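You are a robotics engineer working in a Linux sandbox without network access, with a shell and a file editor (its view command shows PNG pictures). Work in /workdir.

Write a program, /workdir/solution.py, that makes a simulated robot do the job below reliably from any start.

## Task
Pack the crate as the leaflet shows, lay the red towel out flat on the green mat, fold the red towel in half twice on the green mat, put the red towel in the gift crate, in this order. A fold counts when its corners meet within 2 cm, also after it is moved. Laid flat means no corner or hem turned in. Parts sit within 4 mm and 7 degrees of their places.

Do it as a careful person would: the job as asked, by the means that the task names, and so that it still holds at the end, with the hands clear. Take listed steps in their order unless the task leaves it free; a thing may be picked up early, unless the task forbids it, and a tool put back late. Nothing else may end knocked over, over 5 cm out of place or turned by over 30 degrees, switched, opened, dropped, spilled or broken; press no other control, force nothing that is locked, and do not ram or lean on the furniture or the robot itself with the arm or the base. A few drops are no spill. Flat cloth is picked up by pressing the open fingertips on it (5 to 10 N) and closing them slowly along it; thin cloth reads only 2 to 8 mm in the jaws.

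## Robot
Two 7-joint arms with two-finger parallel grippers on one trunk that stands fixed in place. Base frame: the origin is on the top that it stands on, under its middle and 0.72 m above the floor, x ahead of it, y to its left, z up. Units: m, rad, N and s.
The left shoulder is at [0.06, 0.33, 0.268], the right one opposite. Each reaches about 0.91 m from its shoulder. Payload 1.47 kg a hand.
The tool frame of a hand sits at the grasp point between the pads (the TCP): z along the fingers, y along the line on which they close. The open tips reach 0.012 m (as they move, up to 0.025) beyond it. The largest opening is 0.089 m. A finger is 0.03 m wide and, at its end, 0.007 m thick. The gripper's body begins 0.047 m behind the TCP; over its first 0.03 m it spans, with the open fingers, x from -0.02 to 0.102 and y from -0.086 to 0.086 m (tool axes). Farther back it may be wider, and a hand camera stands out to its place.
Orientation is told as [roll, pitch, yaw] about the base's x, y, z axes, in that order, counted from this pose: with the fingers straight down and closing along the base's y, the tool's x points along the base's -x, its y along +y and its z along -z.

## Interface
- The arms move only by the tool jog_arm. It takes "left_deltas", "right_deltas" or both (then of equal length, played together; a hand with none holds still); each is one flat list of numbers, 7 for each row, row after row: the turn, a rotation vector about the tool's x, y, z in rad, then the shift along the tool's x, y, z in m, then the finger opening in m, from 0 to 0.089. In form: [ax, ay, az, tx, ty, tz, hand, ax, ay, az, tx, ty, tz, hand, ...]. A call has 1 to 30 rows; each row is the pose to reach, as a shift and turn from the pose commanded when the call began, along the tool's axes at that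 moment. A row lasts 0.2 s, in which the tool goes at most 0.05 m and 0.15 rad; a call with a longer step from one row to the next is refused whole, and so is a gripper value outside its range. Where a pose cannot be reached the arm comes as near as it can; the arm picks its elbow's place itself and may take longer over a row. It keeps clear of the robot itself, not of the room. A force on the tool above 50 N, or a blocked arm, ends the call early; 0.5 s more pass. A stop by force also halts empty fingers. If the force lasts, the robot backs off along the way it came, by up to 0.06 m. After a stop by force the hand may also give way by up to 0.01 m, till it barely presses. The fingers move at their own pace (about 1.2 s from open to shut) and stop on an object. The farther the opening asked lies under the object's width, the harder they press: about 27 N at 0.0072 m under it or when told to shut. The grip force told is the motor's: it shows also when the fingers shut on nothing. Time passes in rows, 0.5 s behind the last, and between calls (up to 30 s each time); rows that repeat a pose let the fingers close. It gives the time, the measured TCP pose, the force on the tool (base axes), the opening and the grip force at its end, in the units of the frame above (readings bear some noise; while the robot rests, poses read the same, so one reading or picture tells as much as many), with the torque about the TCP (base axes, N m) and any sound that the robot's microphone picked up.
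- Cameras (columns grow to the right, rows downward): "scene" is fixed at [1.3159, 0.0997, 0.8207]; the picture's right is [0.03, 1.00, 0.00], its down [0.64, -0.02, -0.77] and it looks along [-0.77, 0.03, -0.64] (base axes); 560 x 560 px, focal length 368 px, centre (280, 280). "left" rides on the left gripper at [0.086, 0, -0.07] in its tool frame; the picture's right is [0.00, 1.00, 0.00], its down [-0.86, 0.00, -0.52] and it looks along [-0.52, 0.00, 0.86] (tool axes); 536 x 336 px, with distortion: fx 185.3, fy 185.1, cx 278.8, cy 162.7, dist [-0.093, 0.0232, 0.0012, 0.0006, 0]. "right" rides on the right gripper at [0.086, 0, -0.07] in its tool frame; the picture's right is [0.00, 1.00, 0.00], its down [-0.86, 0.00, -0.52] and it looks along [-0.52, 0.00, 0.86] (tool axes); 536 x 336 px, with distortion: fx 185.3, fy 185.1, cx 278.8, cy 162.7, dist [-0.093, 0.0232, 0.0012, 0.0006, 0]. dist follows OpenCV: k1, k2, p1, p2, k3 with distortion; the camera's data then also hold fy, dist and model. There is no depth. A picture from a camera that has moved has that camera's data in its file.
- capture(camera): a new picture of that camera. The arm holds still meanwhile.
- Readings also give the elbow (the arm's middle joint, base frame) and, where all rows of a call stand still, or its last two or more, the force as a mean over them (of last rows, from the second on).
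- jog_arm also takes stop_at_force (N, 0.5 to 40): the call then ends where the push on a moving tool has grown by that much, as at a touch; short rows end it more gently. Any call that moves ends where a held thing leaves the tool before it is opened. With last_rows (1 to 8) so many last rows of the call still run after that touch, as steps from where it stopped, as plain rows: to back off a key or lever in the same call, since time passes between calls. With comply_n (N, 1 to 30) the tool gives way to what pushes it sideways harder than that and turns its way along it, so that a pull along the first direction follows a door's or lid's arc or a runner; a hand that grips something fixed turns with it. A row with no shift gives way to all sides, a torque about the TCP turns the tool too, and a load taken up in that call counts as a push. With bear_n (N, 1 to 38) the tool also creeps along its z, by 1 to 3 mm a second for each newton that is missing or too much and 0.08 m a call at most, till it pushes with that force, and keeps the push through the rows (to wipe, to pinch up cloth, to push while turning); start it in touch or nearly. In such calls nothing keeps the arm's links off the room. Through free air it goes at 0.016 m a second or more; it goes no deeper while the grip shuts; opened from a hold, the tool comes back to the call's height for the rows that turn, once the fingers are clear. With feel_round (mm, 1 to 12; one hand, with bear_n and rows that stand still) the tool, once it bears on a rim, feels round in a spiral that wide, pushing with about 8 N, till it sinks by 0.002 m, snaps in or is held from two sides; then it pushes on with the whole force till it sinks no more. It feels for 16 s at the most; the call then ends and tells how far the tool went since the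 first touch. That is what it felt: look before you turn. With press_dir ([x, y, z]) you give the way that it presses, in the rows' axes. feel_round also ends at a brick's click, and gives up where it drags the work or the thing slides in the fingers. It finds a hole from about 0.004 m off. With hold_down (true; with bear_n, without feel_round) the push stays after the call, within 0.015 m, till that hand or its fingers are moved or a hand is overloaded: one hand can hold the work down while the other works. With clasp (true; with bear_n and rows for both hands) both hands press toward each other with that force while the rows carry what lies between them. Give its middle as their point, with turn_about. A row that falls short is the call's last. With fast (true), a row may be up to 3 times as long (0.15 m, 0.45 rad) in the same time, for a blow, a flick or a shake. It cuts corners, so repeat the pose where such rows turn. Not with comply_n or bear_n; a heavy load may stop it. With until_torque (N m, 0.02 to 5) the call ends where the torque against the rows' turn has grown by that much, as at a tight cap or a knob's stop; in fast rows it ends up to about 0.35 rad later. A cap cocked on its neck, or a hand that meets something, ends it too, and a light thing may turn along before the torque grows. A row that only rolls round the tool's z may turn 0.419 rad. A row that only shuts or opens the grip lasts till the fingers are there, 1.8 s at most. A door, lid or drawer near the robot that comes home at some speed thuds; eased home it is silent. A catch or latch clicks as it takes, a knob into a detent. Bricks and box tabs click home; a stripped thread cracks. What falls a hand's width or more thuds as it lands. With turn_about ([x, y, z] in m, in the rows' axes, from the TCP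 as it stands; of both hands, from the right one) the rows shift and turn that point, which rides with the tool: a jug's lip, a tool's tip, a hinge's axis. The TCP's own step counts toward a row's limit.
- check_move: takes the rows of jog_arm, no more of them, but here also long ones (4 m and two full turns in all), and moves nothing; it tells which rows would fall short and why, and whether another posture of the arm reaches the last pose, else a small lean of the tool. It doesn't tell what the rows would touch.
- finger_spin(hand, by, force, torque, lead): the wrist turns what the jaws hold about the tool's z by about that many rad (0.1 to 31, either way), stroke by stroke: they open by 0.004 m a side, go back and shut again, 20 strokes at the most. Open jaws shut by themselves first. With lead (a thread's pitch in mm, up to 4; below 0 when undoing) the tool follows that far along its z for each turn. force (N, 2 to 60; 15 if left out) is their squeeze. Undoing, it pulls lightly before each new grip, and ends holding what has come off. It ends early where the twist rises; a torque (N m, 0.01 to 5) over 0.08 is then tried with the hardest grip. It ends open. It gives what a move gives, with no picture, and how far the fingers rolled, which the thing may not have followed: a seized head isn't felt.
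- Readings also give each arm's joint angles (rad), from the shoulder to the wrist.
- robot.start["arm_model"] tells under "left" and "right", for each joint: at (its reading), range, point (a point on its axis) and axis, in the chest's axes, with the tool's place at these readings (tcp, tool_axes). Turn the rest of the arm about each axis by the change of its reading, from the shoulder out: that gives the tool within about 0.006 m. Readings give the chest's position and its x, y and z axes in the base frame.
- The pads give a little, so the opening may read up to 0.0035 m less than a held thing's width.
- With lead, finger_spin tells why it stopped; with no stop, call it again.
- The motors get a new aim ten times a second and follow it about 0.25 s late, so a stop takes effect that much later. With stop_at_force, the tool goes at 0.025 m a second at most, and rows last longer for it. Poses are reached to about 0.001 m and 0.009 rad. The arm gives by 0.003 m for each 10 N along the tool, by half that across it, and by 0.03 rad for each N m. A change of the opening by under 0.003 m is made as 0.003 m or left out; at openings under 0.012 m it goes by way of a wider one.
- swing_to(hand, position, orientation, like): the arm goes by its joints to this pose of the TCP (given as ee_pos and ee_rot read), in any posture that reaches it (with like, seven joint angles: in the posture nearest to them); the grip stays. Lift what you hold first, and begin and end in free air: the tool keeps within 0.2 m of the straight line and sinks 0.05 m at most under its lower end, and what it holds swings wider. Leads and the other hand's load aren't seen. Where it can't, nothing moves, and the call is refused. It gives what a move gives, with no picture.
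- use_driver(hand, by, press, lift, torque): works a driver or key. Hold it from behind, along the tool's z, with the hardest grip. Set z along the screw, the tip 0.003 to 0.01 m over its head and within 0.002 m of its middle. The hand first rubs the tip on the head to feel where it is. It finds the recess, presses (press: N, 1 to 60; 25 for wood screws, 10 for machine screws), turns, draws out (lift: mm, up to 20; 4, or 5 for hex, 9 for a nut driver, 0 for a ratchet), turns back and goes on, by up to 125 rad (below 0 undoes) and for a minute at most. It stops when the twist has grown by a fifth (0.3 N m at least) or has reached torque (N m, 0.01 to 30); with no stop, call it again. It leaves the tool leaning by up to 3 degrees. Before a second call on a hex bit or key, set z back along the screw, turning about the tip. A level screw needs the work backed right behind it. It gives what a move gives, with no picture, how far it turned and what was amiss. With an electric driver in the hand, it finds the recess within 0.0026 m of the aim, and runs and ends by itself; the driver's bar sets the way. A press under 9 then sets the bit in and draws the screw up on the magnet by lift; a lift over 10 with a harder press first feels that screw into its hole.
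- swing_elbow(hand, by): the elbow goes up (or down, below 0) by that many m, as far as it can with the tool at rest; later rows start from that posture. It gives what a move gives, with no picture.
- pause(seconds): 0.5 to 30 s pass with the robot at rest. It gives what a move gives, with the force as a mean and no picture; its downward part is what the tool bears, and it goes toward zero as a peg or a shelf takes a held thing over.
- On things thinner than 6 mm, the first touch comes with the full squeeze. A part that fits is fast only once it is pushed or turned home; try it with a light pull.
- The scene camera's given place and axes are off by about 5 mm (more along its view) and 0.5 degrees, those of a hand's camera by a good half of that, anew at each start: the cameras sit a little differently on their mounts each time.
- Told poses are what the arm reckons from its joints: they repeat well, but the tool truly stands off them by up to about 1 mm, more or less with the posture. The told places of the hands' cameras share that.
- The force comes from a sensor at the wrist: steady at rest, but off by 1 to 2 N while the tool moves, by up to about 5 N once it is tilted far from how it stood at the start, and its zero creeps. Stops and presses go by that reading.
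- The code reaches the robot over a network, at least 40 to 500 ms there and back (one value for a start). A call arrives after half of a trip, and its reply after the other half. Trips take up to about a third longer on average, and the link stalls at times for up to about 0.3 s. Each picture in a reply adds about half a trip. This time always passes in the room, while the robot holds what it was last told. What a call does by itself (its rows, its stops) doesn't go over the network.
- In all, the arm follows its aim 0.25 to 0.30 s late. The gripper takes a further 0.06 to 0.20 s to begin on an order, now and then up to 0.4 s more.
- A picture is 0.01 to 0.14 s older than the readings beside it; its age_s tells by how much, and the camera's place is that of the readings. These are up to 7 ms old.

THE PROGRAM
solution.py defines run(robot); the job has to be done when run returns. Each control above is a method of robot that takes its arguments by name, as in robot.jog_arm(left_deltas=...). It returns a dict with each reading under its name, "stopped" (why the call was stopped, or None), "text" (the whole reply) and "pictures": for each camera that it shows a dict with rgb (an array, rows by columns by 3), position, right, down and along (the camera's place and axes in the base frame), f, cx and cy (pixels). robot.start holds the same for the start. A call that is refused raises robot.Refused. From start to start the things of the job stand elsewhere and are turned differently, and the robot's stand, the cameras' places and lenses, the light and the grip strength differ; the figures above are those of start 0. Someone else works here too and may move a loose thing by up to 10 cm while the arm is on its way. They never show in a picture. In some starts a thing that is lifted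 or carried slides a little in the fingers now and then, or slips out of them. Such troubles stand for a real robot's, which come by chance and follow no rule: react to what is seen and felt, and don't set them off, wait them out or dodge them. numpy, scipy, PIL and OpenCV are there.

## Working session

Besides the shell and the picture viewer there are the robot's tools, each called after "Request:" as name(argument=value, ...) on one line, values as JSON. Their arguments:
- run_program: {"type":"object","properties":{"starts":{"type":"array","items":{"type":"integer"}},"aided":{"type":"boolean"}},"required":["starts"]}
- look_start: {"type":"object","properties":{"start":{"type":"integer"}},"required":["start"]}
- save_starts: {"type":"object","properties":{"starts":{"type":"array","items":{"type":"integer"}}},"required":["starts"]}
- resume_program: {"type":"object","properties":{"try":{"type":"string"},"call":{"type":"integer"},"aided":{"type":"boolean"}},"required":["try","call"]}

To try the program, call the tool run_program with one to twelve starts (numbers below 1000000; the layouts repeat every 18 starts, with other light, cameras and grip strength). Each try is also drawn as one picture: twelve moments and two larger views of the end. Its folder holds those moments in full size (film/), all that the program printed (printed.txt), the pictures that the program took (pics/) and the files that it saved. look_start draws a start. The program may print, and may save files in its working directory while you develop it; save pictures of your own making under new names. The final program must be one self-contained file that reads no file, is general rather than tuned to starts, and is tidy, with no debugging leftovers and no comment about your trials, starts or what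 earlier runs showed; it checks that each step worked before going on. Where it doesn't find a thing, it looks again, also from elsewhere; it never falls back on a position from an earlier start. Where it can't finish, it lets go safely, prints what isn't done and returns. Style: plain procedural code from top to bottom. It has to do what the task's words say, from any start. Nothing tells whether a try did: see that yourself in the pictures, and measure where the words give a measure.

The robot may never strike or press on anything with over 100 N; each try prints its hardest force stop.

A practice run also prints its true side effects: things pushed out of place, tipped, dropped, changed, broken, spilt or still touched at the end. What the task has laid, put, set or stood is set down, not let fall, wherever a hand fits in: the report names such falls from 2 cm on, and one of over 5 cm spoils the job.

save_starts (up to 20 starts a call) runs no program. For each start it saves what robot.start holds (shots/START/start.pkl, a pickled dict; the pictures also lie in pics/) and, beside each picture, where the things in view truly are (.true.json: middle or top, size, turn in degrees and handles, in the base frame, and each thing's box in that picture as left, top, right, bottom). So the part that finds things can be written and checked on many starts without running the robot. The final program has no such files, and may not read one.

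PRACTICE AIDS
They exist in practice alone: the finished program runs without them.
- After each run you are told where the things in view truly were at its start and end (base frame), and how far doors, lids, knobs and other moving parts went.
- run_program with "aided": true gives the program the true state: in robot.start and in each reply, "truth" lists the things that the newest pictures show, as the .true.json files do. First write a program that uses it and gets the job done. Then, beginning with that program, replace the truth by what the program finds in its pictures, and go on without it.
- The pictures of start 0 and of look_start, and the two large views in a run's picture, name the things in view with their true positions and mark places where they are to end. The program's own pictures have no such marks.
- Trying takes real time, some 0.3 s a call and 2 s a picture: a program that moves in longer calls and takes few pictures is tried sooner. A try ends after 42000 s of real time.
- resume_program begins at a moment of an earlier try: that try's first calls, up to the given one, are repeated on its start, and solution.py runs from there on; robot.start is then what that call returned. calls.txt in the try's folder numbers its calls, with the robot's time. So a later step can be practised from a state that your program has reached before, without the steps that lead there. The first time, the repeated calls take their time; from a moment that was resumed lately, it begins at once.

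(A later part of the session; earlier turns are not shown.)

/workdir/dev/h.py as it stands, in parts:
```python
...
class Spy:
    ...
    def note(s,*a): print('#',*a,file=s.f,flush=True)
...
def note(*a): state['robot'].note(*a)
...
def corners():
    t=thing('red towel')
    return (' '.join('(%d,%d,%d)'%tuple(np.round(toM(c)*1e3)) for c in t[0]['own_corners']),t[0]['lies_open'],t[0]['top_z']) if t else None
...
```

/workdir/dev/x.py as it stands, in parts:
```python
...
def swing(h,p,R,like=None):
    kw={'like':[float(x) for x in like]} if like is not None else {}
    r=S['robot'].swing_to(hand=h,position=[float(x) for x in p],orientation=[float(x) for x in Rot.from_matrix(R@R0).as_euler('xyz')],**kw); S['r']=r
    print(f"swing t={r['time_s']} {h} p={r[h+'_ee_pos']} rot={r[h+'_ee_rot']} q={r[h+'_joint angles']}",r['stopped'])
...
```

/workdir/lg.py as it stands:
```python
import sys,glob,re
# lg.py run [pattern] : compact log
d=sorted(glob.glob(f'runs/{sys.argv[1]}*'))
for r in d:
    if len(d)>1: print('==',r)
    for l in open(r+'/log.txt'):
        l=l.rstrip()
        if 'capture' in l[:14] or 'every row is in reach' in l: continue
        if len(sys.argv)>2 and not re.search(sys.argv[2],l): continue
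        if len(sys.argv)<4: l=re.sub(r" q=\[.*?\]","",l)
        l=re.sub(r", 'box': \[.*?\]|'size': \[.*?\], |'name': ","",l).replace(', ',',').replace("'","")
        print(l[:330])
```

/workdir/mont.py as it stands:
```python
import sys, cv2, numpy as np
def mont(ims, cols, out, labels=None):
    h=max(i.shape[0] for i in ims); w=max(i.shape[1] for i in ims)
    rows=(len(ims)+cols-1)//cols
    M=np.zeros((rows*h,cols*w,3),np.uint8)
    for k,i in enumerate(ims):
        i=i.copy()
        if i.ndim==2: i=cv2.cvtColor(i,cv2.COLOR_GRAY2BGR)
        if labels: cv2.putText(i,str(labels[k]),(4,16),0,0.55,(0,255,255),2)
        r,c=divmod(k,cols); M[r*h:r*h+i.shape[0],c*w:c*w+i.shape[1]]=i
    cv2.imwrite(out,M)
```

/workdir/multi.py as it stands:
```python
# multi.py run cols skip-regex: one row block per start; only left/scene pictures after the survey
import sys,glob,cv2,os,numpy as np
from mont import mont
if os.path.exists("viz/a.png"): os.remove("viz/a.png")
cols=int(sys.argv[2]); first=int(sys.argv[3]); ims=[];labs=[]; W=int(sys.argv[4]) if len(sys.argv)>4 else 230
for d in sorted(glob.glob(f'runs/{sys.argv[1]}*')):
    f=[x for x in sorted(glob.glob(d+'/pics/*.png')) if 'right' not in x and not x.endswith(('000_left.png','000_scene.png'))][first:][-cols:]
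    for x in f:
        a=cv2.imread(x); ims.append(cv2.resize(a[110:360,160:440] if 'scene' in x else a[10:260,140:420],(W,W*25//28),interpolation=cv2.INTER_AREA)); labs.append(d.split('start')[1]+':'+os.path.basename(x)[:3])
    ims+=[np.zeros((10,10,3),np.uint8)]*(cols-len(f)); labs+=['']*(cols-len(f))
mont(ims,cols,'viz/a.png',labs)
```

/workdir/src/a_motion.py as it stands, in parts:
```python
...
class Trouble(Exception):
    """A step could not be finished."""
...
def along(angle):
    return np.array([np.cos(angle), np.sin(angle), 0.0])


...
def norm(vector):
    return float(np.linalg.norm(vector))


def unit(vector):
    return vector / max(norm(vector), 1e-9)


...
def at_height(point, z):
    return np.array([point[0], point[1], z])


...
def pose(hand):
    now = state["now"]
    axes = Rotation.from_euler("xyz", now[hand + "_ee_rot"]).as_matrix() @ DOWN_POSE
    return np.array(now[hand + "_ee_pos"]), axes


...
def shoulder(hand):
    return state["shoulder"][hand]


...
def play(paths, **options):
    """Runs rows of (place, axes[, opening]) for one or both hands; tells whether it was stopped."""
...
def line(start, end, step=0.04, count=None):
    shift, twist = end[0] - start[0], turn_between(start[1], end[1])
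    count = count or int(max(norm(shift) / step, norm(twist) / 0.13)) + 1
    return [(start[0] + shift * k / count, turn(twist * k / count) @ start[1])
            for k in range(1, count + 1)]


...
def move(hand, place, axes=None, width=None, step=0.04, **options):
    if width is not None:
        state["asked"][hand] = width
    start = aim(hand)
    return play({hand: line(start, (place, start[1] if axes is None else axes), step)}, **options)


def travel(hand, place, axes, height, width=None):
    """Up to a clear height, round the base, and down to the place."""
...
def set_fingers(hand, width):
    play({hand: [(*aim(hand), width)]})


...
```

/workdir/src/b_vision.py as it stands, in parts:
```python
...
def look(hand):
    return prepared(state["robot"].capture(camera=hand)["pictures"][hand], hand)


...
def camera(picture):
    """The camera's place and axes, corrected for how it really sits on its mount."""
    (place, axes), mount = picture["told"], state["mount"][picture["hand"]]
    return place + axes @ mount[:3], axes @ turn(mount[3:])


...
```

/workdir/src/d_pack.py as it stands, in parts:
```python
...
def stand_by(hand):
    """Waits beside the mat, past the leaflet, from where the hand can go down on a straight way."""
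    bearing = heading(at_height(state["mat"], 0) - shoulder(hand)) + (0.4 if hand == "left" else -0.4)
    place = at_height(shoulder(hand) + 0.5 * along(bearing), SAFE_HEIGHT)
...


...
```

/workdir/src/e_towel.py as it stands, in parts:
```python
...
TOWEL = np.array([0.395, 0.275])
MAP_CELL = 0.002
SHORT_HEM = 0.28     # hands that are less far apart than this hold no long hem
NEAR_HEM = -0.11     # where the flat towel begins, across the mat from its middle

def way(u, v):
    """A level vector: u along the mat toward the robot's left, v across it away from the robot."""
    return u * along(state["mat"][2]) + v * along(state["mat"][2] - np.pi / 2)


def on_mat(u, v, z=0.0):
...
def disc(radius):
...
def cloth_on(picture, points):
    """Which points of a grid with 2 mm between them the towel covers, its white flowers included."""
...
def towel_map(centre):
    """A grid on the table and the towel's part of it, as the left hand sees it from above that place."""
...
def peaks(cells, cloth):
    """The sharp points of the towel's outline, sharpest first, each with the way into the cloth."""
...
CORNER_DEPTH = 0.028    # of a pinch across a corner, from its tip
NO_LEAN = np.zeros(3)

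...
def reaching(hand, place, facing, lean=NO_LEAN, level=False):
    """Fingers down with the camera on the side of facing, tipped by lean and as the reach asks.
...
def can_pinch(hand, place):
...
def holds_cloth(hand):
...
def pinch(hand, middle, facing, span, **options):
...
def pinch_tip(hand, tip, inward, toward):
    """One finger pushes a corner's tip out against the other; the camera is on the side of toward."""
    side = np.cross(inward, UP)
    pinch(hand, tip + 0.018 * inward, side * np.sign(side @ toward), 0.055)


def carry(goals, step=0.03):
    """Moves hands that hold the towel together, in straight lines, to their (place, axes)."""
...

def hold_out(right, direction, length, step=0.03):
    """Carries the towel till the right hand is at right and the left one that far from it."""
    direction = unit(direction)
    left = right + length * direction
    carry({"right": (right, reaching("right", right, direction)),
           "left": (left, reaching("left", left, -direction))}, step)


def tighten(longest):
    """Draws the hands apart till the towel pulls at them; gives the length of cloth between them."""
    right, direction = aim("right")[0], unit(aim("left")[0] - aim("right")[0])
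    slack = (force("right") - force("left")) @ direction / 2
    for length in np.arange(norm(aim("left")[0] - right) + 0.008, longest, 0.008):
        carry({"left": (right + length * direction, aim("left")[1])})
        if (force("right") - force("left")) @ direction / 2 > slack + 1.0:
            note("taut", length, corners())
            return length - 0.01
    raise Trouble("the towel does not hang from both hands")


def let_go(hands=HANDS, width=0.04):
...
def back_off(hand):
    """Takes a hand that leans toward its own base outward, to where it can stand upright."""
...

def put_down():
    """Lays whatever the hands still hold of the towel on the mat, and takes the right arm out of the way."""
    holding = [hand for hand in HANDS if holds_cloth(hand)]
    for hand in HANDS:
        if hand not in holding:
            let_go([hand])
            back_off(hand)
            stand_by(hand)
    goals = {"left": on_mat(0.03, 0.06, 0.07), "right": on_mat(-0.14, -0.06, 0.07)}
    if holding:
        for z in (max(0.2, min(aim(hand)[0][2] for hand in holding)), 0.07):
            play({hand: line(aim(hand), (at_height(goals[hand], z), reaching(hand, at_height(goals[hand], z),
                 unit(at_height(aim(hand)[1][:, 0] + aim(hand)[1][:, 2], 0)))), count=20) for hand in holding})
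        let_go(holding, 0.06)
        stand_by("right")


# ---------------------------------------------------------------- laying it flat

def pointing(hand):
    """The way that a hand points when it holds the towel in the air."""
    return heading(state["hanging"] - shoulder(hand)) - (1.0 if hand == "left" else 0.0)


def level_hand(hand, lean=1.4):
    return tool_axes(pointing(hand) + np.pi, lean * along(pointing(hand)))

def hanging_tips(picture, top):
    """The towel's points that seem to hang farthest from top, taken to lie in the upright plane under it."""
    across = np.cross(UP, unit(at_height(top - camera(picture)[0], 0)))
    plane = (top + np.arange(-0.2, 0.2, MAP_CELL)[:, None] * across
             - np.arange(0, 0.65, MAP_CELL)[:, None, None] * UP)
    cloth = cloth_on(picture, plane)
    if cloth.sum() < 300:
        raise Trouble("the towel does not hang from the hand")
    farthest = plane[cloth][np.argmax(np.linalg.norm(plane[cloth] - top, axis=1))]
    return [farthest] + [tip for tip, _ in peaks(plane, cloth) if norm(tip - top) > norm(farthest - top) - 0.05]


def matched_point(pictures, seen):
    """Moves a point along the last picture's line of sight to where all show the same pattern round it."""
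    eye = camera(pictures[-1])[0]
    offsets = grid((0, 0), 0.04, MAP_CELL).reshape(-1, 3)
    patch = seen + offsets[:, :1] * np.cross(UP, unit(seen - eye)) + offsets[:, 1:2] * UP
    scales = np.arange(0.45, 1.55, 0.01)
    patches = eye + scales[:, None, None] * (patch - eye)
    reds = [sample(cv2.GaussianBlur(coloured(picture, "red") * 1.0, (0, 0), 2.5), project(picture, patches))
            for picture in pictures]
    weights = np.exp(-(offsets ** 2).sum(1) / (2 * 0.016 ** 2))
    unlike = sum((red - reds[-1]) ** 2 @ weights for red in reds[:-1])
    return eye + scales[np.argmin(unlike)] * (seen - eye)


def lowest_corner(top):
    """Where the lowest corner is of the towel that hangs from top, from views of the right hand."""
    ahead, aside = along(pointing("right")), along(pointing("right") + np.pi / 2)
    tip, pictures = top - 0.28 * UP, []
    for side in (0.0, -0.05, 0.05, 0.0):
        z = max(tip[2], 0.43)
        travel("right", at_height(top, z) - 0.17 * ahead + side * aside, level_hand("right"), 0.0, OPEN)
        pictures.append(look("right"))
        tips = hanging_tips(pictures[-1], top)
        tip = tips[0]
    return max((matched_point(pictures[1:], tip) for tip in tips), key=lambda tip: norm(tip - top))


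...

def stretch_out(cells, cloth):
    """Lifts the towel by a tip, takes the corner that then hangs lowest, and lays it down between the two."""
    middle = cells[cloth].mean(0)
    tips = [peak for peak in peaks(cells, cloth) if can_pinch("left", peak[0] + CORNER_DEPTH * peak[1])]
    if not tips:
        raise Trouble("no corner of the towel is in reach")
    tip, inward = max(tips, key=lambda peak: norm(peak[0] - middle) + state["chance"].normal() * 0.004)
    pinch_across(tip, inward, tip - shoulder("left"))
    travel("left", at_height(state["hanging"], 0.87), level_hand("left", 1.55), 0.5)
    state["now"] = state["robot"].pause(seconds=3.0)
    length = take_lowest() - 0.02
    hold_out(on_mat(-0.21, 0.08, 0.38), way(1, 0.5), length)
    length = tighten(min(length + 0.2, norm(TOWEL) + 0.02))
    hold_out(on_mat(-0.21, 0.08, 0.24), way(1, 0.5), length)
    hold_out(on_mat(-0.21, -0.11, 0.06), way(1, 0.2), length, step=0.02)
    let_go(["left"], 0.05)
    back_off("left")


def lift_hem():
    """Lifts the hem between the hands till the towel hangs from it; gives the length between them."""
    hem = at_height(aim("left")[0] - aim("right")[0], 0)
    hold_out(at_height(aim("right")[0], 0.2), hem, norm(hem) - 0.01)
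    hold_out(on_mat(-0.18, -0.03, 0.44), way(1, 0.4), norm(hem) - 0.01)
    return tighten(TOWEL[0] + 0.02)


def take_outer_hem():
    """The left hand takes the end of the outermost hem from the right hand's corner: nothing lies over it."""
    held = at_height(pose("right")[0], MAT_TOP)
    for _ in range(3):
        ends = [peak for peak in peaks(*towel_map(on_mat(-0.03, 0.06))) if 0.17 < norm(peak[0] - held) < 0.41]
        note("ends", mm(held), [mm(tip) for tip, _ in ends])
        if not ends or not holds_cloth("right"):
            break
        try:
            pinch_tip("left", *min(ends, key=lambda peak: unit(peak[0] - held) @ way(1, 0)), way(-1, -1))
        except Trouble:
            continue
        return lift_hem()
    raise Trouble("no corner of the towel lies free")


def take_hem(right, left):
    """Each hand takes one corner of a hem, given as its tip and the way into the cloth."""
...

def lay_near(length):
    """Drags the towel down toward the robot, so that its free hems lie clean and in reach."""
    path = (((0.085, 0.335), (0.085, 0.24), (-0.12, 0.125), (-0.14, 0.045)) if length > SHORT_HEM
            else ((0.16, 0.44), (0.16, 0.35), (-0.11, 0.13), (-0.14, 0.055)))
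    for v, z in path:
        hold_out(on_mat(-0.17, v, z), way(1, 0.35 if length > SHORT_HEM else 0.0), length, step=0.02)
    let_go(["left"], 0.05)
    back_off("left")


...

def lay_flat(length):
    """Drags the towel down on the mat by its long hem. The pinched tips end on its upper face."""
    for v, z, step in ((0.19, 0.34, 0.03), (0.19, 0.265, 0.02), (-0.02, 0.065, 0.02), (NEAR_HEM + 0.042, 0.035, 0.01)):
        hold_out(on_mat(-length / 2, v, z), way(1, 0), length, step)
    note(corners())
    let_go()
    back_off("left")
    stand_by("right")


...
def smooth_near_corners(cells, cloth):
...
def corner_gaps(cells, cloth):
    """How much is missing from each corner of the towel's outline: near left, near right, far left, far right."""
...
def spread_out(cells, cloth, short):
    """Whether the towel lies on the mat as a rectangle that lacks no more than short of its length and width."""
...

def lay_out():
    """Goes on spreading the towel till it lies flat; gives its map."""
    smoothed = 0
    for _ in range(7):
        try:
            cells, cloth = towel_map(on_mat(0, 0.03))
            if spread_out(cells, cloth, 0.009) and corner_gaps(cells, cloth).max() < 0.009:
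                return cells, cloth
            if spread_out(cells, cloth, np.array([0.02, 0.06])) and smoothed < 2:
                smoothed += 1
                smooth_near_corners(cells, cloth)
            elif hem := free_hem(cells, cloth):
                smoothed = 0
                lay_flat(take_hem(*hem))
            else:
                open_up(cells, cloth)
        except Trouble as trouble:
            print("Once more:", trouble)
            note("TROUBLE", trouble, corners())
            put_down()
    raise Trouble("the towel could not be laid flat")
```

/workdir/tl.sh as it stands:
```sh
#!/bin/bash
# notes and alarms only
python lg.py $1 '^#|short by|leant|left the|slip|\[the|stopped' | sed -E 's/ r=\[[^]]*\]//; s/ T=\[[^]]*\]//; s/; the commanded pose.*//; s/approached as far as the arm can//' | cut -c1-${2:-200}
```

```bash
cd /workdir && grep -h "TROUBLE" runs/070_start[124]/log.txt | cut -c1-170 | sed 's/, /,/g'; python multi.py 070_start[14] 12 8 140; grep -E "^(6[6-9]|7[0-9]|8[0-8]) " runs/070_start2/log.txt | sed -E 's/ T=.*w=/ w=/; s/\] *[\[{].*/]/; s/, /,/g' | cut -c1-190 | tail -22
```

```text
# TROUBLE the towel could not be carried on ('(55,-130,67) (9,135,1) (-50,121,21) (-176,-127,76)',0.51,0.093)
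# TROUBLE the towel could not be carried on ('(-96,198,306) (-231,80,422) (-170,76,302) (-62,84,486)',0.2,0.52)
# TROUBLE the towel could not be carried on ('(48,-136,54) (15,162,1) (-129,57,1) (-194,-134,71)',0.58,0.085)
# TROUBLE the towel could not be carried on ('(-109,218,349) (-240,83,396) (-179,115,304) (-82,106,523)',0.15,0.526)
# TROUBLE the left arm could not go where it was sent ('(96,47,22) (-178,28,1) (-202,-130,67) (-12,-52,15)',0.52,0.078)
# TROUBLE the left arm could not go where it was sent ('(-35,-18,39) (-186,-124,44) (5,-108,5) (108,142,9)',0.34,0.088)
# TROUBLE the towel does not hang from both hands ('(158,94,241) (-177,-11,396) (-45,-27,257) (201,124,424)',0.24,0.44)
# TROUBLE no corner of the towel lies free ('(-123,-232,-2) (-205,-130,76) (-303,-101,67) (-222,-110,28)',0.22,0.079)
# TROUBLE the towel could not be carried on ('(-192,35,438) (-144,-5,67) (66,75,75) (-27,79,405)',0.13,0.441)
# TROUBLE the towel could not be carried on ('(62,129,4) (69,-120,99) (-180,-116,110) (-36,40,8)',0.46,0.113)
# TROUBLE the towel could not be carried on ('(-178,-133,71) (-177,133,1) (83,165,6) (52,-134,55)',0.74,0.087)
# TROUBLE the towel could not be carried on ('(-185,-136,34) (-134,170,1) (108,131,1) (55,-136,52)',0.76,0.091)
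73 jog_a t=153.2 (5) l n=1 p=[0.3407,0.3089,0.0412] r=[-0.005,0.0,2.051] F=[0.3,-1.3,-0.2] w=0.0028 g=9.8 q=[0.32,-0.22,-0.29,2.92,-0.16,0.44,-0.91]  
74 jog_a t=155.1 (9) l n=6 p=[0.3442,0.3014,0.1977] r=[0.03,0.002,1.747] F=[14.3,8.6,-5.9] w=0.0028 g=10.0 q=[0.38,-0.62,-0.26,2.66,-0.16,1.12,-1.16]  
74 jog_a t=155.1 (9) r n=6 p=[0.3542,0.1443,0.2038] r=[0.037,0.026,-1.385] F=[-15.0,-8.0,5.1] w=0.0019 g=21.8 q=[0.7,0.3,0.37,1.76,-0.13,1.06,-0.65]  
75 jog_a t=157.6 (12) l n=9 p=[0.3365,0.3615,0.4419] r=[0.018,-0.025,2.0] F=[13.3,-3.8,-0.1] w=0.0028 g=10.5 q=[0.28,-0.58,-0.22,1.92,-0.14,1.82,-1.08]  
75 jog_a t=157.6 (12) r n=9 p=[0.4048,0.2283,0.4369] r=[0.4,0.243,-1.131] F=[-13.4,4.8,0.3] w=0.0019 g=21.8 q=[0.72,0.33,0.41,1.22,-0.2,1.16,-0.84]  
76 jog_a t=158.5 (5) l n=1 p=[0.333,0.369,0.4412] r=[0.021,-0.028,2.002] F=[13.7,-4.2,-1.2] w=0.0028 g=9.4 q=[0.28,-0.59,-0.24,1.92,-0.15,1.82,-1.09]  
77 jog_a t=159.4 (4) l n=1 p=[0.3287,0.3767,0.4415] r=[0.025,-0.023,2.009] F=[13.7,-1.2,-1.3] w=0.0028 g=9.6 q=[0.27,-0.6,-0.25,1.93,-0.15,1.83,-1.1]  
78 swing t=160.6 (6) l n=0 p=[0.3287,0.3766,0.4413] r=[0.026,-0.019,2.009] F=[13.8,-0.4,-1.3] w=0.0028 g=10.2 q=[-0.05,-0.57,-0.07,1.93,-0.05,1.82,-1.25]
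79 jog_a t=161.5 (5) l n=1 p=[0.3244,0.3859,0.4436] r=[0.025,-0.021,2.009] F=[14.1,-2.4,-2.2] w=0.0028 g=9.7 q=[-0.05,-0.58,-0.08,1.93,-0.06,1.82,-1.27]  
80 jog_a t=162.4 (4) l n=1 p=[0.3213,0.3912,0.444] r=[0.023,-0.018,2.007] F=[14.6,-4.6,-1.8] w=0.0028 g=9.8 q=[-0.05,-0.59,-0.1,1.93,-0.06,1.82,-1.28]  
81 jog_a t=164.9 (13) l n=9 p=[0.403,0.4791,0.447] r=[-0.026,0.032,2.317] F=[6.2,-3.7,-0.1] w=0.0028 g=9.7 q=[-0.13,-0.31,-0.22,1.72,-0.05,1.69,-1.18]  
81 jog_a t=164.9 (13) r n=9 p=[0.5344,0.3543,0.4406] r=[1.176,0.211,-0.682] F=[-6.1,3.8,-0.2] w=0.0019 g=21.8 q=[0.74,0.7,0.32,1.09,-0.5,0.2,-1.04]  
82 jog_a t=166.6 (8) l n=5 p=[0.4047,0.4816,0.3562] r=[-0.024,0.024,2.323] F=[1.2,-0.5,-0.8] w=0.0028 g=10.1 q=[-0.14,-0.38,-0.23,2.04,-0.07,1.44,-1.16]  
82 jog_a t=166.6 (8) r n=5 p=[0.5323,0.3575,0.3516] r=[1.051,0.166,-0.703] F=[-1.0,1.2,-0.1] w=0.0019 g=22.2 q=[0.77,0.75,0.28,1.17,-0.53,0.2,-1.01]  
83 jog_a t=170.9 (20) l n=18 p=[0.2166,0.2995,0.1292] r=[0.085,-0.089,2.367] F=[10.4,13.9,-3.2] w=0.0028 g=9.7 q=[0.04,-1.06,0.14,3.06,0.14,1.26,-0.72]  
83 jog_a t=170.9 (20) r n=18 p=[0.3346,0.1664,0.1288] r=[0.035,0.028,-0.747] F=[-10.4,-13.1,3.1] w=0.0019 g=22.1 q=[0.61,0.45,0.51,1.82,-0.25,0.9,-1.17]  
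84 jog_a t=172.6 (8) l n=5 p=[0.1908,0.2725,0.0595] r=[0.119,-0.305,2.337] F=[11.4,7.1,1.9] w=0.0028 g=9.6 q=[0.14,-0.62,0.36,3.07,0.23,1.01,-0.54]  
84 jog_a t=172.6 (8) r n=5 p=[0.3109,0.1465,0.0506] r=[0.023,0.014,-0.765] F=[-11.1,-5.4,-0.3] w=0.0019 g=22.0 q=[0.67,0.5,0.44,1.98,-0.31,0.7,-1.08]  
85 jog_a t=174.2 (8) l n=1 p=[0.1895,0.2734,0.0594] r=[0.126,-0.334,2.332] F=[10.0,8.8,2.5] w=0.0499 g=0.1 q=[0.12,-0.6,0.39,3.05,0.24,1.02,-0.55]  
86 jog_a t=175.5 (6) l n=3 p=[0.2014,0.2656,0.1158] r=[0.124,-0.402,2.321] F=[4.0,10.3,-16.6] w=0.0499 g=0.1 q=[0.1,-0.64,0.38,2.89,0.17,1.29,-0.52]  
87 jog_a t=176.4 (4) l n=3 p=[0.2083,0.2624,0.1166] r=[0.124,-0.409,2.315] F=[-0.3,11.4,-13.3] w=0.0499 g=0.0 q=[0.09,-0.6,0.39,2.86,0.16,1.28,-0.51]
88 jog_a t=177.5 (4) l n=17 p=[0.2017,0.2665,0.1458] r=[0.131,-0.496,2.33] F=[6.4,13.6,-39.0] w=0.0887 g=0.0 q=[0.08,-0.6,0.39,2.78,0.12,1.44,-0.48]
```

View /workdir/viz/a.png

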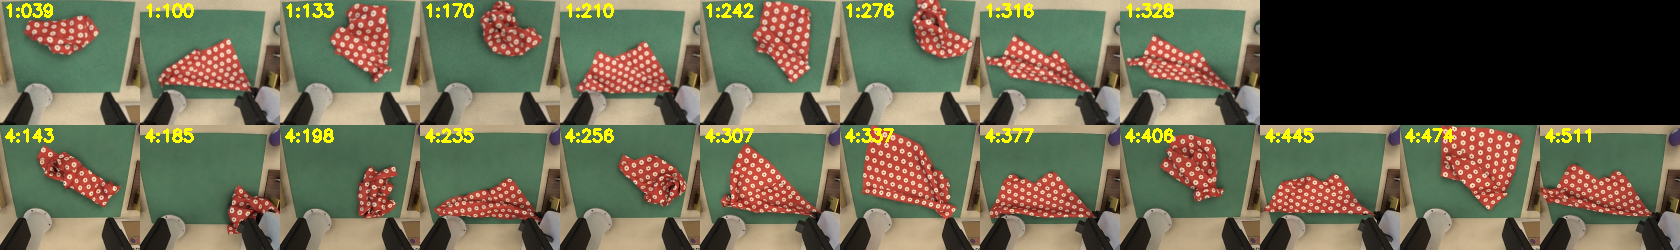

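```bash
cd /workdir && python - <<'E'
p='src/e_towel.py'; s=open(p).read()
def swap(first,last,new):
    global s
    a=s.index(first); b=s.index(last) if last else len(s)
    s=s[:a]+new+s[b:]
swap("def hold_out","def tighten",'''def hold_out(right, direction, length, step=0.03):
    """Carries the towel till the right hand is at right and the left one that far from it.

    A right hand that does not face the left one yet turns its camera away, to leave room between them.
    """
    direction = unit(direction)
    left = right + length * direction
    facing = direction if aim("right")[1][:, 0] @ direction > 0.5 else -direction
    carry({"right": (right, reaching("right", right, facing)),
           "left": (left, reaching("left", left, -direction))}, step)


''')
swap("def put_down","# ---------------------------------------------------------------- laying it flat",'''def put_down():
    """Lays whatever the hands still hold of the towel on the mat, and takes the right arm out of the way."""
    holding = [hand for hand in HANDS if holds_cloth(hand)]
    for hand in HANDS:
        if hand not in holding:
            let_go([hand])
            back_off(hand)
    if "right" not in holding:
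        stand_by("right")
    elif "left" not in holding:
        stand_by("left")
    goals = {"left": on_mat(0.06, 0.04), "right": on_mat(-0.13, -0.04)}
    for z in (0.25, 0.07) if holding else ():
        paths = {}
        for hand in holding:
            place = at_height(goals[hand], z)
            facing = way(1 if hand == "right" and aim(hand)[1][:, 0] @ way(1, 0) > 0.5 else -1, 0)
            paths[hand] = line(aim(hand), (place, reaching(hand, place, facing)), count=25)
        play(paths)
    if holding:
        let_go(holding, 0.06)
        stand_by("right")


''')
swap("def hanging_tips","def matched_point",'''def hanging_tips(picture, top):
    """The towel's points that seem to hang farthest from top, taken to lie in the upright plane under it."""
    eye = camera(picture)[0]
    across = np.cross(UP, unit(at_height(top - eye, 0)))
    plane = (top + np.arange(-0.2, 0.2, MAP_CELL)[:, None] * across
             - np.arange(0, 0.65, MAP_CELL)[:, None, None] * UP)
    cloth = cloth_on(picture, plane)
    if cloth.sum() < 200 or plane[cloth][:, 2].max() < eye[2] - 0.05:
        return []
    farthest = plane[cloth][np.argmax(np.linalg.norm(plane[cloth] - top, axis=1))]
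    return [farthest] + [tip for tip, _ in peaks(plane, cloth) if norm(tip - top) > norm(farthest - top) - 0.05]


''')
swap("def lowest_corner","def stretch_out",'''def lowest_corner():
    """Lowers the hanging towel till its end is in front of the right hand, and finds that corner."""
    ahead, aside = along(pointing("right")), along(pointing("right") + np.pi / 2)
    view = at_height(state["hanging"], HANGING_END) - 0.17 * ahead
    travel("right", view, level_hand("right"), 0.0, OPEN)
    for _ in range(6):
        tips = hanging_tips(look("right"), pose("left")[0])
        down = tips[0][2] - HANGING_END if tips else 0.1
        if down < 0.03 or aim("left")[0][2] - down < HANGING_END + 0.18:
            break
        carry({"left": (aim("left")[0] - down * UP, aim("left")[1])}, step=0.015)
    top, pictures = pose("left")[0], []
    for side in (-0.05, 0.05, 0.0):
        move("right", view + side * aside)
        pictures.append(look("right"))
    tips = hanging_tips(pictures[-1], top)
    if not tips:
        raise Trouble("the towel does not hang from the hand")
    return max((matched_point(pictures, tip) for tip in tips), key=lambda tip: norm(tip - top))


def take_lowest():
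    """Takes the lowest corner of the towel that the left hand holds up; gives the length between."""
    tip = lowest_corner()
    length = norm(pose("left")[0] - tip)
    note("lowest", mm(tip), length, corners())
    grip = tip + 0.012 * UP
    lean = np.interp(grip[2], [0.33, 0.41, 0.5], [1.1, 1.4, 1.6])     # keeps the wrist above the leaflet
    move("right", grip - 0.09 * along(pointing("right")), level_hand("right", lean))
    move("right", grip, step=0.02)
    set_fingers("right", 0.0)
    if not holds_cloth("right"):
        raise Trouble("the hanging corner was missed")
    return length


''')
s=s.replace("NEAR_HEM = -0.11     #","HANGING_END = 0.44   # the height at which the right hand takes the end of the hanging towel\nNEAR_HEM = -0.113    #")
s=s.replace("    length = take_lowest() - 0.02\n","    length = max(take_lowest() - 0.02, 0.18)\n")
swap("def lift_hem","def take_outer_hem",'''def lift_hem():
    """Lifts the hem between the hands till the towel hangs from it; gives the length between them."""
    hem = at_height(aim("left")[0] - aim("right")[0], 0)
    carry({"right": (at_height(aim("right")[0], 0.2), aim("right")[1]),
           "left": (at_height(aim("left")[0] - 0.01 * unit(hem), 0.2), aim("left")[1])})
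    hold_out(on_mat(-0.18, -0.03, 0.46), way(1, 0.4), max(norm(hem) - 0.01, 0.18))
    return tighten(TOWEL[0] + 0.04)


''')
s=s.replace("if 0.17 < norm(peak[0] - held) < 0.41]","if 0.185 < norm(peak[0] - held) < 0.42]").replace("@ way(1, 0)), way(-1, -1))","@ way(1, 0)), way(-1, -0.3))")
swap("def lay_near","def lay_flat",'''def lay_short(length):
    """Drags the towel down by a short hem, so that the long hem from the right hand's corner lies free."""
    for u, v, z, slant in ((-0.17, 0.15, 0.45, 0.0), (-0.17, 0.15, 0.36, 0.0), (-0.18, -0.03, 0.2, 0.1),
                           (-0.19, -0.14, 0.06, 0.7)):
        hold_out(on_mat(u, v, z), way(1, slant), length, step=0.02)
    let_go(["left"], 0.05)
    back_off("left")


def open_up(cells, cloth):
    """Works a heap open, hem by hem, till the hands hold a long one; gives the length between them."""
    stretch_out(cells, cloth)
    for _ in range(3):
        length = take_outer_hem()
        if length > SHORT_HEM:
            return length
        lay_short(length)
    raise Trouble("no long hem came free")


def free_hem(cells, cloth):
    """The right and the left corner of a long hem that lies open on the far side, or None."""
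    found = peaks(cells, cloth)
    if len(found) > 2 and cloth.sum() * MAP_CELL ** 2 > 0.5 * TOWEL.prod():
        right, left = (max(found, key=lambda peak: peak[0] @ way(side, 1)) for side in (-0.6, 0.6))
        note("hem", mm(right[0]), mm(left[0]), norm(left[0] - right[0]))
        if 0.31 < norm(left[0] - right[0]) < 0.41 and can_pinch("left", left[0] + TIP_DEPTH * left[1]):
            return right, left


def draw_nearer(cells, cloth, corner):
    """The right hand drags the towel toward itself till a far corner comes within its reach."""
    inner = cells[cv2.erode(cloth.astype(np.uint8), disc(14)) > 0]
    inner = inner[np.linalg.norm((inner - shoulder("right"))[:, :2], axis=1) < 0.69]
    if not len(inner):
        raise Trouble("the right hand cannot reach the towel")
    place = inner[np.argmin(np.linalg.norm(inner - corner, axis=1))]
    stand_by("left")
    pinch("right", place, way(1, 0), 0.045)
    goal = on_mat(-0.15, -0.15, 0.04)
    carry({"right": (goal, reaching("right", goal, way(1, 0)))}, step=0.02)
    let_go(["right"])
    stand_by("right")


''')
s=s.replace("tip + 0.018 * inward","tip + TIP_DEPTH * inward").replace("NO_LEAN = np.zeros(3)","TIP_DEPTH = 0.018       # of a pinch along a corner's diagonal\nNO_LEAN = np.zeros(3)")
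swap("def lay_out",None,'''def lay_out():
    """Goes on spreading the towel till it lies flat; gives its map."""
    smoothed = 0
    for _ in range(8):
        try:
            cells, cloth = towel_map(on_mat(0, 0.03))
            if spread_out(cells, cloth, 0.009) and corner_gaps(cells, cloth).max() < 0.009:
                return cells, cloth
            if spread_out(cells, cloth, np.array([0.02, 0.06])) and smoothed < 2:
                smoothed += 1
                smooth_near_corners(cells, cloth)
                continue
            hem = free_hem(cells, cloth)
            if hem and not can_pinch("right", hem[0][0] + TIP_DEPTH * hem[0][1]):
                draw_nearer(cells, cloth, hem[0][0])
                continue
            smoothed = 0
            lay_flat(take_hem(*hem) if hem else open_up(cells, cloth))
        except Trouble as trouble:
            print("Once more:", trouble)
            note("TROUBLE", trouble, corners())
            put_down()
    raise Trouble("the towel could not be laid flat")
''')
open(p,'w').write(s)
E
python -c "from dev.h import *"; cat > tw.sh <<'E'
#!/bin/bash
# short story of the towel phase of each start of a run
for d in runs/$1*; do echo "== ${d#runs/} $(tail -1 $d/calls.txt)"; ./tl.sh ${d#runs/} 330 | grep -v "force on the tool ch\|# crate\|# mat\|^# (\|# ends\|# hem\|# gathered\|left the tool.*bear_n\|bear_n.*left the tool\|smoothed" | grep -v "swing.*out of reach.*row 1\]\|swing.*out of reach.*row 1,st" | uniq | sed -E 's/\(\(.*\),([01]\.[0-9]+),[0-9.]+\)/\1/; s/(0\.[0-9]{3})[0-9]+/\1/g; s/ jog_a t=[0-9.]+ \([0-9]+\)//; s/ F=\[[^]]*\]//; s/stops so far: [0-9]+,the hardest at [0-9]+ N//' | cut -c1-190 | tr '\n' '|' | sed 's/|# /| /g'; echo; done
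E
chmod +x tw.sh
```

```text
(no output)
```

Request:
run_program(starts=[2,4,1,3,6,8], aided=true)

```text
start 2: the program ran to its end; ended at 1041 s after 500 calls; force stops 0; side effects: none; picture: runs/071_start2/film.png
truly, at the start (base frame, m): long divider middle [0.544, 0.056, 0.031], turned -135.0 degrees; short divider middle [0.47, 0.067, 0.031], turned -135.0 degrees; short divider middle [0.428, 0.11, 0.031], turned -135.0 degrees; greeting board middle [0.527, 0.166, 0.049], turned 135.0 degrees; tea tin middle [0.655, 0.223, 0.035], turned 138.0 degrees; candle tin middle [0.712, 0.157, 0.031], turned -137.0 degrees; cocoa tin middle [0.63, -0.013, 0.033], turned -48.0 degrees; red towel middle [0.321, 0.337, 0.024], its own corners [[0.337, 0.36, 0.01], [0.214, 0.341, 0.004], [0.396, 0.326, 0.04], [0.473, 0.302, 0.004]], 24% lying open; green mat top [0.29, 0.368, 0.003], turned 135.0 degrees; gift crate top [0.064, 0.686, 0.005], turned 135.0 degrees; gift crate leaflet middle [0.38, -0.133, 0.133], turned 132.0 degrees
truly, at the end (base frame, m): long divider middle [0.544, 0.056, 0.031], turned -135.0 degrees; short divider middle [0.47, 0.067, 0.031], turned -135.0 degrees; short divider middle [0.428, 0.11, 0.031], turned -135.0 degrees; greeting board middle [0.527, 0.166, 0.049], turned 135.0 degrees; tea tin middle [0.655, 0.223, 0.035], turned 138.0 degrees; candle tin middle [0.712, 0.157, 0.031], turned -137.0 degrees; cocoa tin middle [0.63, -0.013, 0.033], turned -48.0 degrees; red towel middle [0.3, 0.322, 0.01], its own corners [[0.108, 0.448, 0.011], [0.445, 0.299, 0.004], [0.41, 0.2, 0.004], [0.295, 0.46, 0.028]], 51% lying open; green mat top [0.29, 0.368, 0.003], turned 135.0 degrees; gift crate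 top [0.064, 0.686, 0.005], turned 135.0 degrees; gift crate middle [0.032, 0.654, 0.021], turned 135.0 degrees; gift crate leaflet middle [0.379, -0.134, 0.133], turned 132.0 degrees
Once more: the left arm could not go where it was sent
Once more: the left arm could not go where it was sent
Once more: no corner of the towel lies free

start 4: the program ran to its end; ended at 294 s after 134 calls; force stops 0; side effects: none; picture: runs/071_start4/film.png
truly, at the start (base frame, m): long divider middle [0.544, 0.056, 0.031], turned -135.0 degrees; short divider middle [0.47, 0.067, 0.031], turned -135.0 degrees; short divider middle [0.428, 0.11, 0.031], turned -135.0 degrees; greeting board middle [0.527, 0.166, 0.049], turned 135.0 degrees; tea tin middle [0.633, 0.214, 0.035], turned 68.0 degrees; candle tin middle [0.66, 0.045, 0.031], turned -8.0 degrees; cocoa tin middle [0.594, 0.297, 0.033], turned 142.0 degrees; red towel middle [0.341, 0.31, 0.024], its own corners [[0.371, 0.285, 0.006], [0.25, 0.334, 0.004], [0.396, 0.256, 0.041], [0.481, 0.24, 0.004]], 23% lying open; green mat top [0.29, 0.368, 0.003], turned 135.0 degrees; gift crate top [0.064, 0.686, 0.005], turned 135.0 degrees; gift crate leaflet middle [0.378, -0.112, 0.133], turned 135.0 degrees
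truly, at the end (base frame, m): long divider middle [0.544, 0.056, 0.031], turned -135.0 degrees; short divider middle [0.47, 0.067, 0.031], turned -135.0 degrees; short divider middle [0.428, 0.11, 0.031], turned -135.0 degrees; greeting board middle [0.527, 0.166, 0.049], turned 135.0 degrees; tea tin middle [0.633, 0.214, 0.035], turned 68.0 degrees; candle tin middle [0.66, 0.045, 0.031], turned -8.0 degrees; cocoa tin middle [0.594, 0.297, 0.033], turned 142.0 degrees; red towel middle [0.436, 0.351, 0.023], its own corners [[0.288, 0.289, 0.004], [0.494, 0.327, 0.007], [0.516, 0.351, 0.004], [0.452, 0.33, 0.025]], 21% lying open; green mat top [0.29, 0.368, 0.003], turned 135.0 degrees; gift crate top [0.064, 0.686, 0.005], turned 135.0 degrees; gift crate leaflet middle [0.378, -0.112, 0.133], turned 135.0 degrees
Once more: the towel does not hang from the hand
Once more: the hanging corner was missed
Once more: the towel could not be carried on

start 1: the program ran to its end; ended at 1510 s after 623 calls; force stops 0; side effects: none; picture: runs/071_start1/film.png
truly, at the start (base frame, m): long divider middle [0.544, 0.057, 0.031], turned -135.0 degrees; short divider middle [0.47, 0.067, 0.031], turned -135.0 degrees; short divider middle [0.428, 0.11, 0.031], turned -135.0 degrees; greeting board middle [0.527, 0.166, 0.049], turned 135.0 degrees; tea tin middle [0.587, 0.246, 0.035], turned -74.0 degrees; candle tin middle [0.721, 0.116, 0.031], turned 111.0 degrees; cocoa tin middle [0.589, -0.099, 0.033], turned 148.0 degrees; red towel middle [0.315, 0.428, 0.024], its own corners [[0.346, 0.415, 0.004], [0.229, 0.489, 0.004], [0.356, 0.358, 0.047], [0.421, 0.341, 0.004]], 22% lying open; green mat top [0.29, 0.368, 0.003],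 turned 135.0 degrees; gift crate top [0.064, 0.686, 0.005], turned 135.0 degrees; gift crate leaflet middle [0.364, -0.171, 0.133], turned 135.0 degrees
truly, at the end (base frame, m): long divider middle [0.544, 0.057, 0.031], turned -135.0 degrees; short divider middle [0.47, 0.067, 0.031], turned -135.0 degrees; short divider middle [0.428, 0.11, 0.031], turned -135.0 degrees; greeting board middle [0.527, 0.166, 0.049], turned 135.0 degrees; tea tin middle [0.587, 0.246, 0.035], turned -74.0 degrees; candle tin middle [0.721, 0.116, 0.031], turned 111.0 degrees; cocoa tin middle [0.589, -0.099, 0.033], turned 148.0 degrees; red towel middle [0.359, 0.249, 0.025], its own corners [[0.4, 0.198, 0.004], [0.317, 0.222, 0.005], [0.283, 0.246, 0.028], [0.394, 0.291, 0.02]], 18% lying open; green mat top [0.29, 0.368, 0.003], turned 135.0 degrees; gift crate top [0.064, 0.686, 0.005], turned 135.0 degrees; gift crate leaflet middle [0.364, -0.171, 0.133], turned 135.0 degrees
Once more: no long hem came free
Once more: no long hem came free
Once more: the left arm could not go where it was sent
Once more: no corner of the towel lies free
Once more: the left arm could not go where it was sent
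Once more: no corner of the towel lies free

start 3: the program ran to its end; ended at 744 s after 376 calls; force stops 0; side effects: none; picture: runs/071_start3/film.png
truly, at the start (base frame, m): long divider middle [0.544, 0.057, 0.031], turned -135.0 degrees; short divider middle [0.47, 0.067, 0.031], turned -135.0 degrees; short divider middle [0.428, 0.11, 0.031], turned -135.0 degrees; greeting board middle [0.527, 0.166, 0.049], turned 135.0 degrees; tea tin middle [0.704, 0.18, 0.035], turned 71.0 degrees; candle tin middle [0.596, 0.281, 0.031], turned -21.0 degrees; cocoa tin middle [0.632, 0.0, 0.033], turned 160.0 degrees; red towel middle [0.345, 0.393, 0.025], its own corners [[0.368, 0.409, 0.005], [0.255, 0.412, 0.004], [0.386, 0.334, 0.051], [0.486, 0.324, 0.004]], 22% lying open; green mat top [0.29, 0.368, 0.003], turned 135.0 degrees; gift crate top [0.064, 0.686, 0.005], turned 135.0 degrees; gift crate leaflet middle [0.363, -0.118, 0.133], turned 138.0 degrees
truly, at the end (base frame, m): long divider middle [0.544, 0.057, 0.031], turned -135.0 degrees; short divider middle [0.47, 0.067, 0.031], turned -135.0 degrees; short divider middle [0.428, 0.11, 0.031], turned -135.0 degrees; greeting board middle [0.527, 0.166, 0.049], turned 135.0 degrees; tea tin middle [0.704, 0.18, 0.035], turned 71.0 degrees; candle tin middle [0.596, 0.281, 0.031], turned -21.0 degrees; cocoa tin middle [0.632, 0.0, 0.033], turned 160.0 degrees; red towel middle [0.259, 0.263, 0.011], its own corners [[0.274, 0.419, 0.004], [0.32, 0.087, 0.028], [0.386, 0.169, 0.004], [0.208, 0.473, 0.014]], 46% lying open; green mat top [0.29, 0.368, 0.003], turned 135.0 degrees; gift crate top [0.064, 0.686, 0.005], turned 135.0 degrees; gift crate leaflet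 middle [0.363, -0.118, 0.133], turned 138.0 degrees
Once more: the towel does not hang from the hand
Once more: the towel could not be carried on
Once more: the hanging corner was missed
Once more: the towel could not be carried on
Once more: no corner of the towel lies free
Once more: the towel does not hang from the hand

start 6: the program ran to its end; ended at 1002 s after 477 calls; force stops 1, the hardest at 62 N; side effects: none; picture: runs/071_start6/film.png
truly, at the start (base frame, m): long divider middle [0.544, 0.056, 0.031], turned -135.0 degrees; short divider middle [0.47, 0.067, 0.031], turned -135.0 degrees; short divider middle [0.428, 0.11, 0.031], turned -135.0 degrees; greeting board middle [0.527, 0.166, 0.049], turned 135.0 degrees; tea tin middle [0.659, 0.205, 0.035], turned 63.0 degrees; candle tin middle [0.732, 0.087, 0.031], turned -92.0 degrees; cocoa tin middle [0.581, 0.294, 0.033], turned 139.0 degrees; red towel middle [0.275, 0.424, 0.024], its own corners [[0.296, 0.447, 0.008], [0.186, 0.438, 0.004], [0.331, 0.379, 0.041], [0.411, 0.383, 0.004]], 23% lying open; green mat top [0.29, 0.368, 0.003], turned 135.0 degrees; gift crate top [0.064, 0.686, 0.005], turned 135.0 degrees; gift crate leaflet middle [0.354, -0.123, 0.133], turned 142.0 degrees; gift crate middle [0.032, 0.654, 0.021], turned 135.0 degrees
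truly, at the end (base frame, m): long divider middle [0.544, 0.056, 0.031], turned -135.0 degrees; short divider middle [0.47, 0.067, 0.031], turned -135.0 degrees; short divider middle [0.427, 0.108, 0.031], turned -135.0 degrees; greeting board middle [0.527, 0.166, 0.049], turned 135.0 degrees; tea tin middle [0.659, 0.205, 0.035], turned 63.0 degrees; candle tin middle [0.732, 0.087, 0.031], turned -92.0 degrees; cocoa tin middle [0.581, 0.294, 0.033], turned 139.0 degrees; red towel middle [0.254, 0.349, 0.013], its own corners [[0.173, 0.524, 0.007], [0.428, 0.315, 0.026], [0.356, 0.201, 0.004], [0.127, 0.431, 0.005]], 44% lying open; green mat top [0.29, 0.368, 0.003], turned 135.0 degrees; gift crate top [0.064, 0.686, 0.005], turned 135.0 degrees; gift crate middle [0.032, 0.654, 0.021], turned 135.0 degrees; gift crate leaflet middle [0.354, -0.123, 0.133], turned 142.0 degrees
Once more: the hanging corner was missed
Once more: the left arm could not go where it was sent
Once more: the left arm could not go where it was sent
Once more: the hanging corner was missed

start 8: the program ran to its end; ended at 1001 s after 475 calls; force stops 1, the hardest at 63 N; side effects: none; picture: runs/071_start8/film.png
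truly, at the start (base frame, m): long divider middle [0.544, 0.056, 0.031], turned -135.0 degrees; short divider middle [0.47, 0.067, 0.031], turned -135.0 degrees; short divider middle [0.428, 0.11, 0.031], turned -135.0 degrees; greeting board middle [0.527, 0.166, 0.049], turned 135.0 degrees; tea tin middle [0.624, 0.257, 0.035], turned -10.0 degrees; candle tin middle [0.757, 0.058, 0.031], turned -79.0 degrees; cocoa tin middle [0.55, -0.033, 0.033], turned 14.0 degrees; red towel middle [0.258, 0.347, 0.027], its own corners [[0.285, 0.37, 0.005], [0.183, 0.369, 0.004], [0.299, 0.282, 0.043], [0.373, 0.28, 0.004]], 21% lying open; green mat top [0.29, 0.368, 0.003], turned 135.0 degrees; gift crate top [0.064, 0.686, 0.005], turned 135.0 degrees; gift crate leaflet middle [0.374, -0.138, 0.133], turned 139.0 degrees
truly, at the end (base frame, m): long divider middle [0.544, 0.056, 0.031], turned -135.0 degrees; short divider middle [0.47, 0.067, 0.031], turned -135.0 degrees; short divider middle [0.428, 0.11, 0.031], turned -135.0 degrees; greeting board middle [0.527, 0.166, 0.049], turned 135.0 degrees; tea tin middle [0.624, 0.257, 0.035], turned -10.0 degrees; candle tin middle [0.757, 0.058, 0.031], turned -79.0 degrees; cocoa tin middle [0.55, -0.033, 0.033], turned 14.0 degrees; red towel middle [0.367, 0.191, 0.018], its own corners [[0.348, 0.243, 0.011], [0.245, 0.207, 0.004], [0.241, 0.032, 0.003], [0.413, 0.279, 0.004]], 26% lying open; green mat top [0.29, 0.368, 0.003], turned 135.0 degrees; gift crate top [0.064, 0.686, 0.005], turned 135.0 degrees; gift crate leaflet middle [0.374, -0.138, 0.133], turned 139.0 degrees; blue t-shirt middle [0.058, -0.149, 0.035], its own corners (two of the hem, then the upper outer ends) [[0.03, -0.185, 0.003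], [0.064, -0.161, 0.001], [0.142, -0.167, 0.001], [-0.028, -0.091, 0.001]], the middle of its top edge [0.086, -0.101, 0.007], 21% lying open
Once more: the hanging corner was missed
Once more: the left arm could not go where it was sent
Once more: no corner of the towel lies free
Once more: the left arm could not go where it was sent
```

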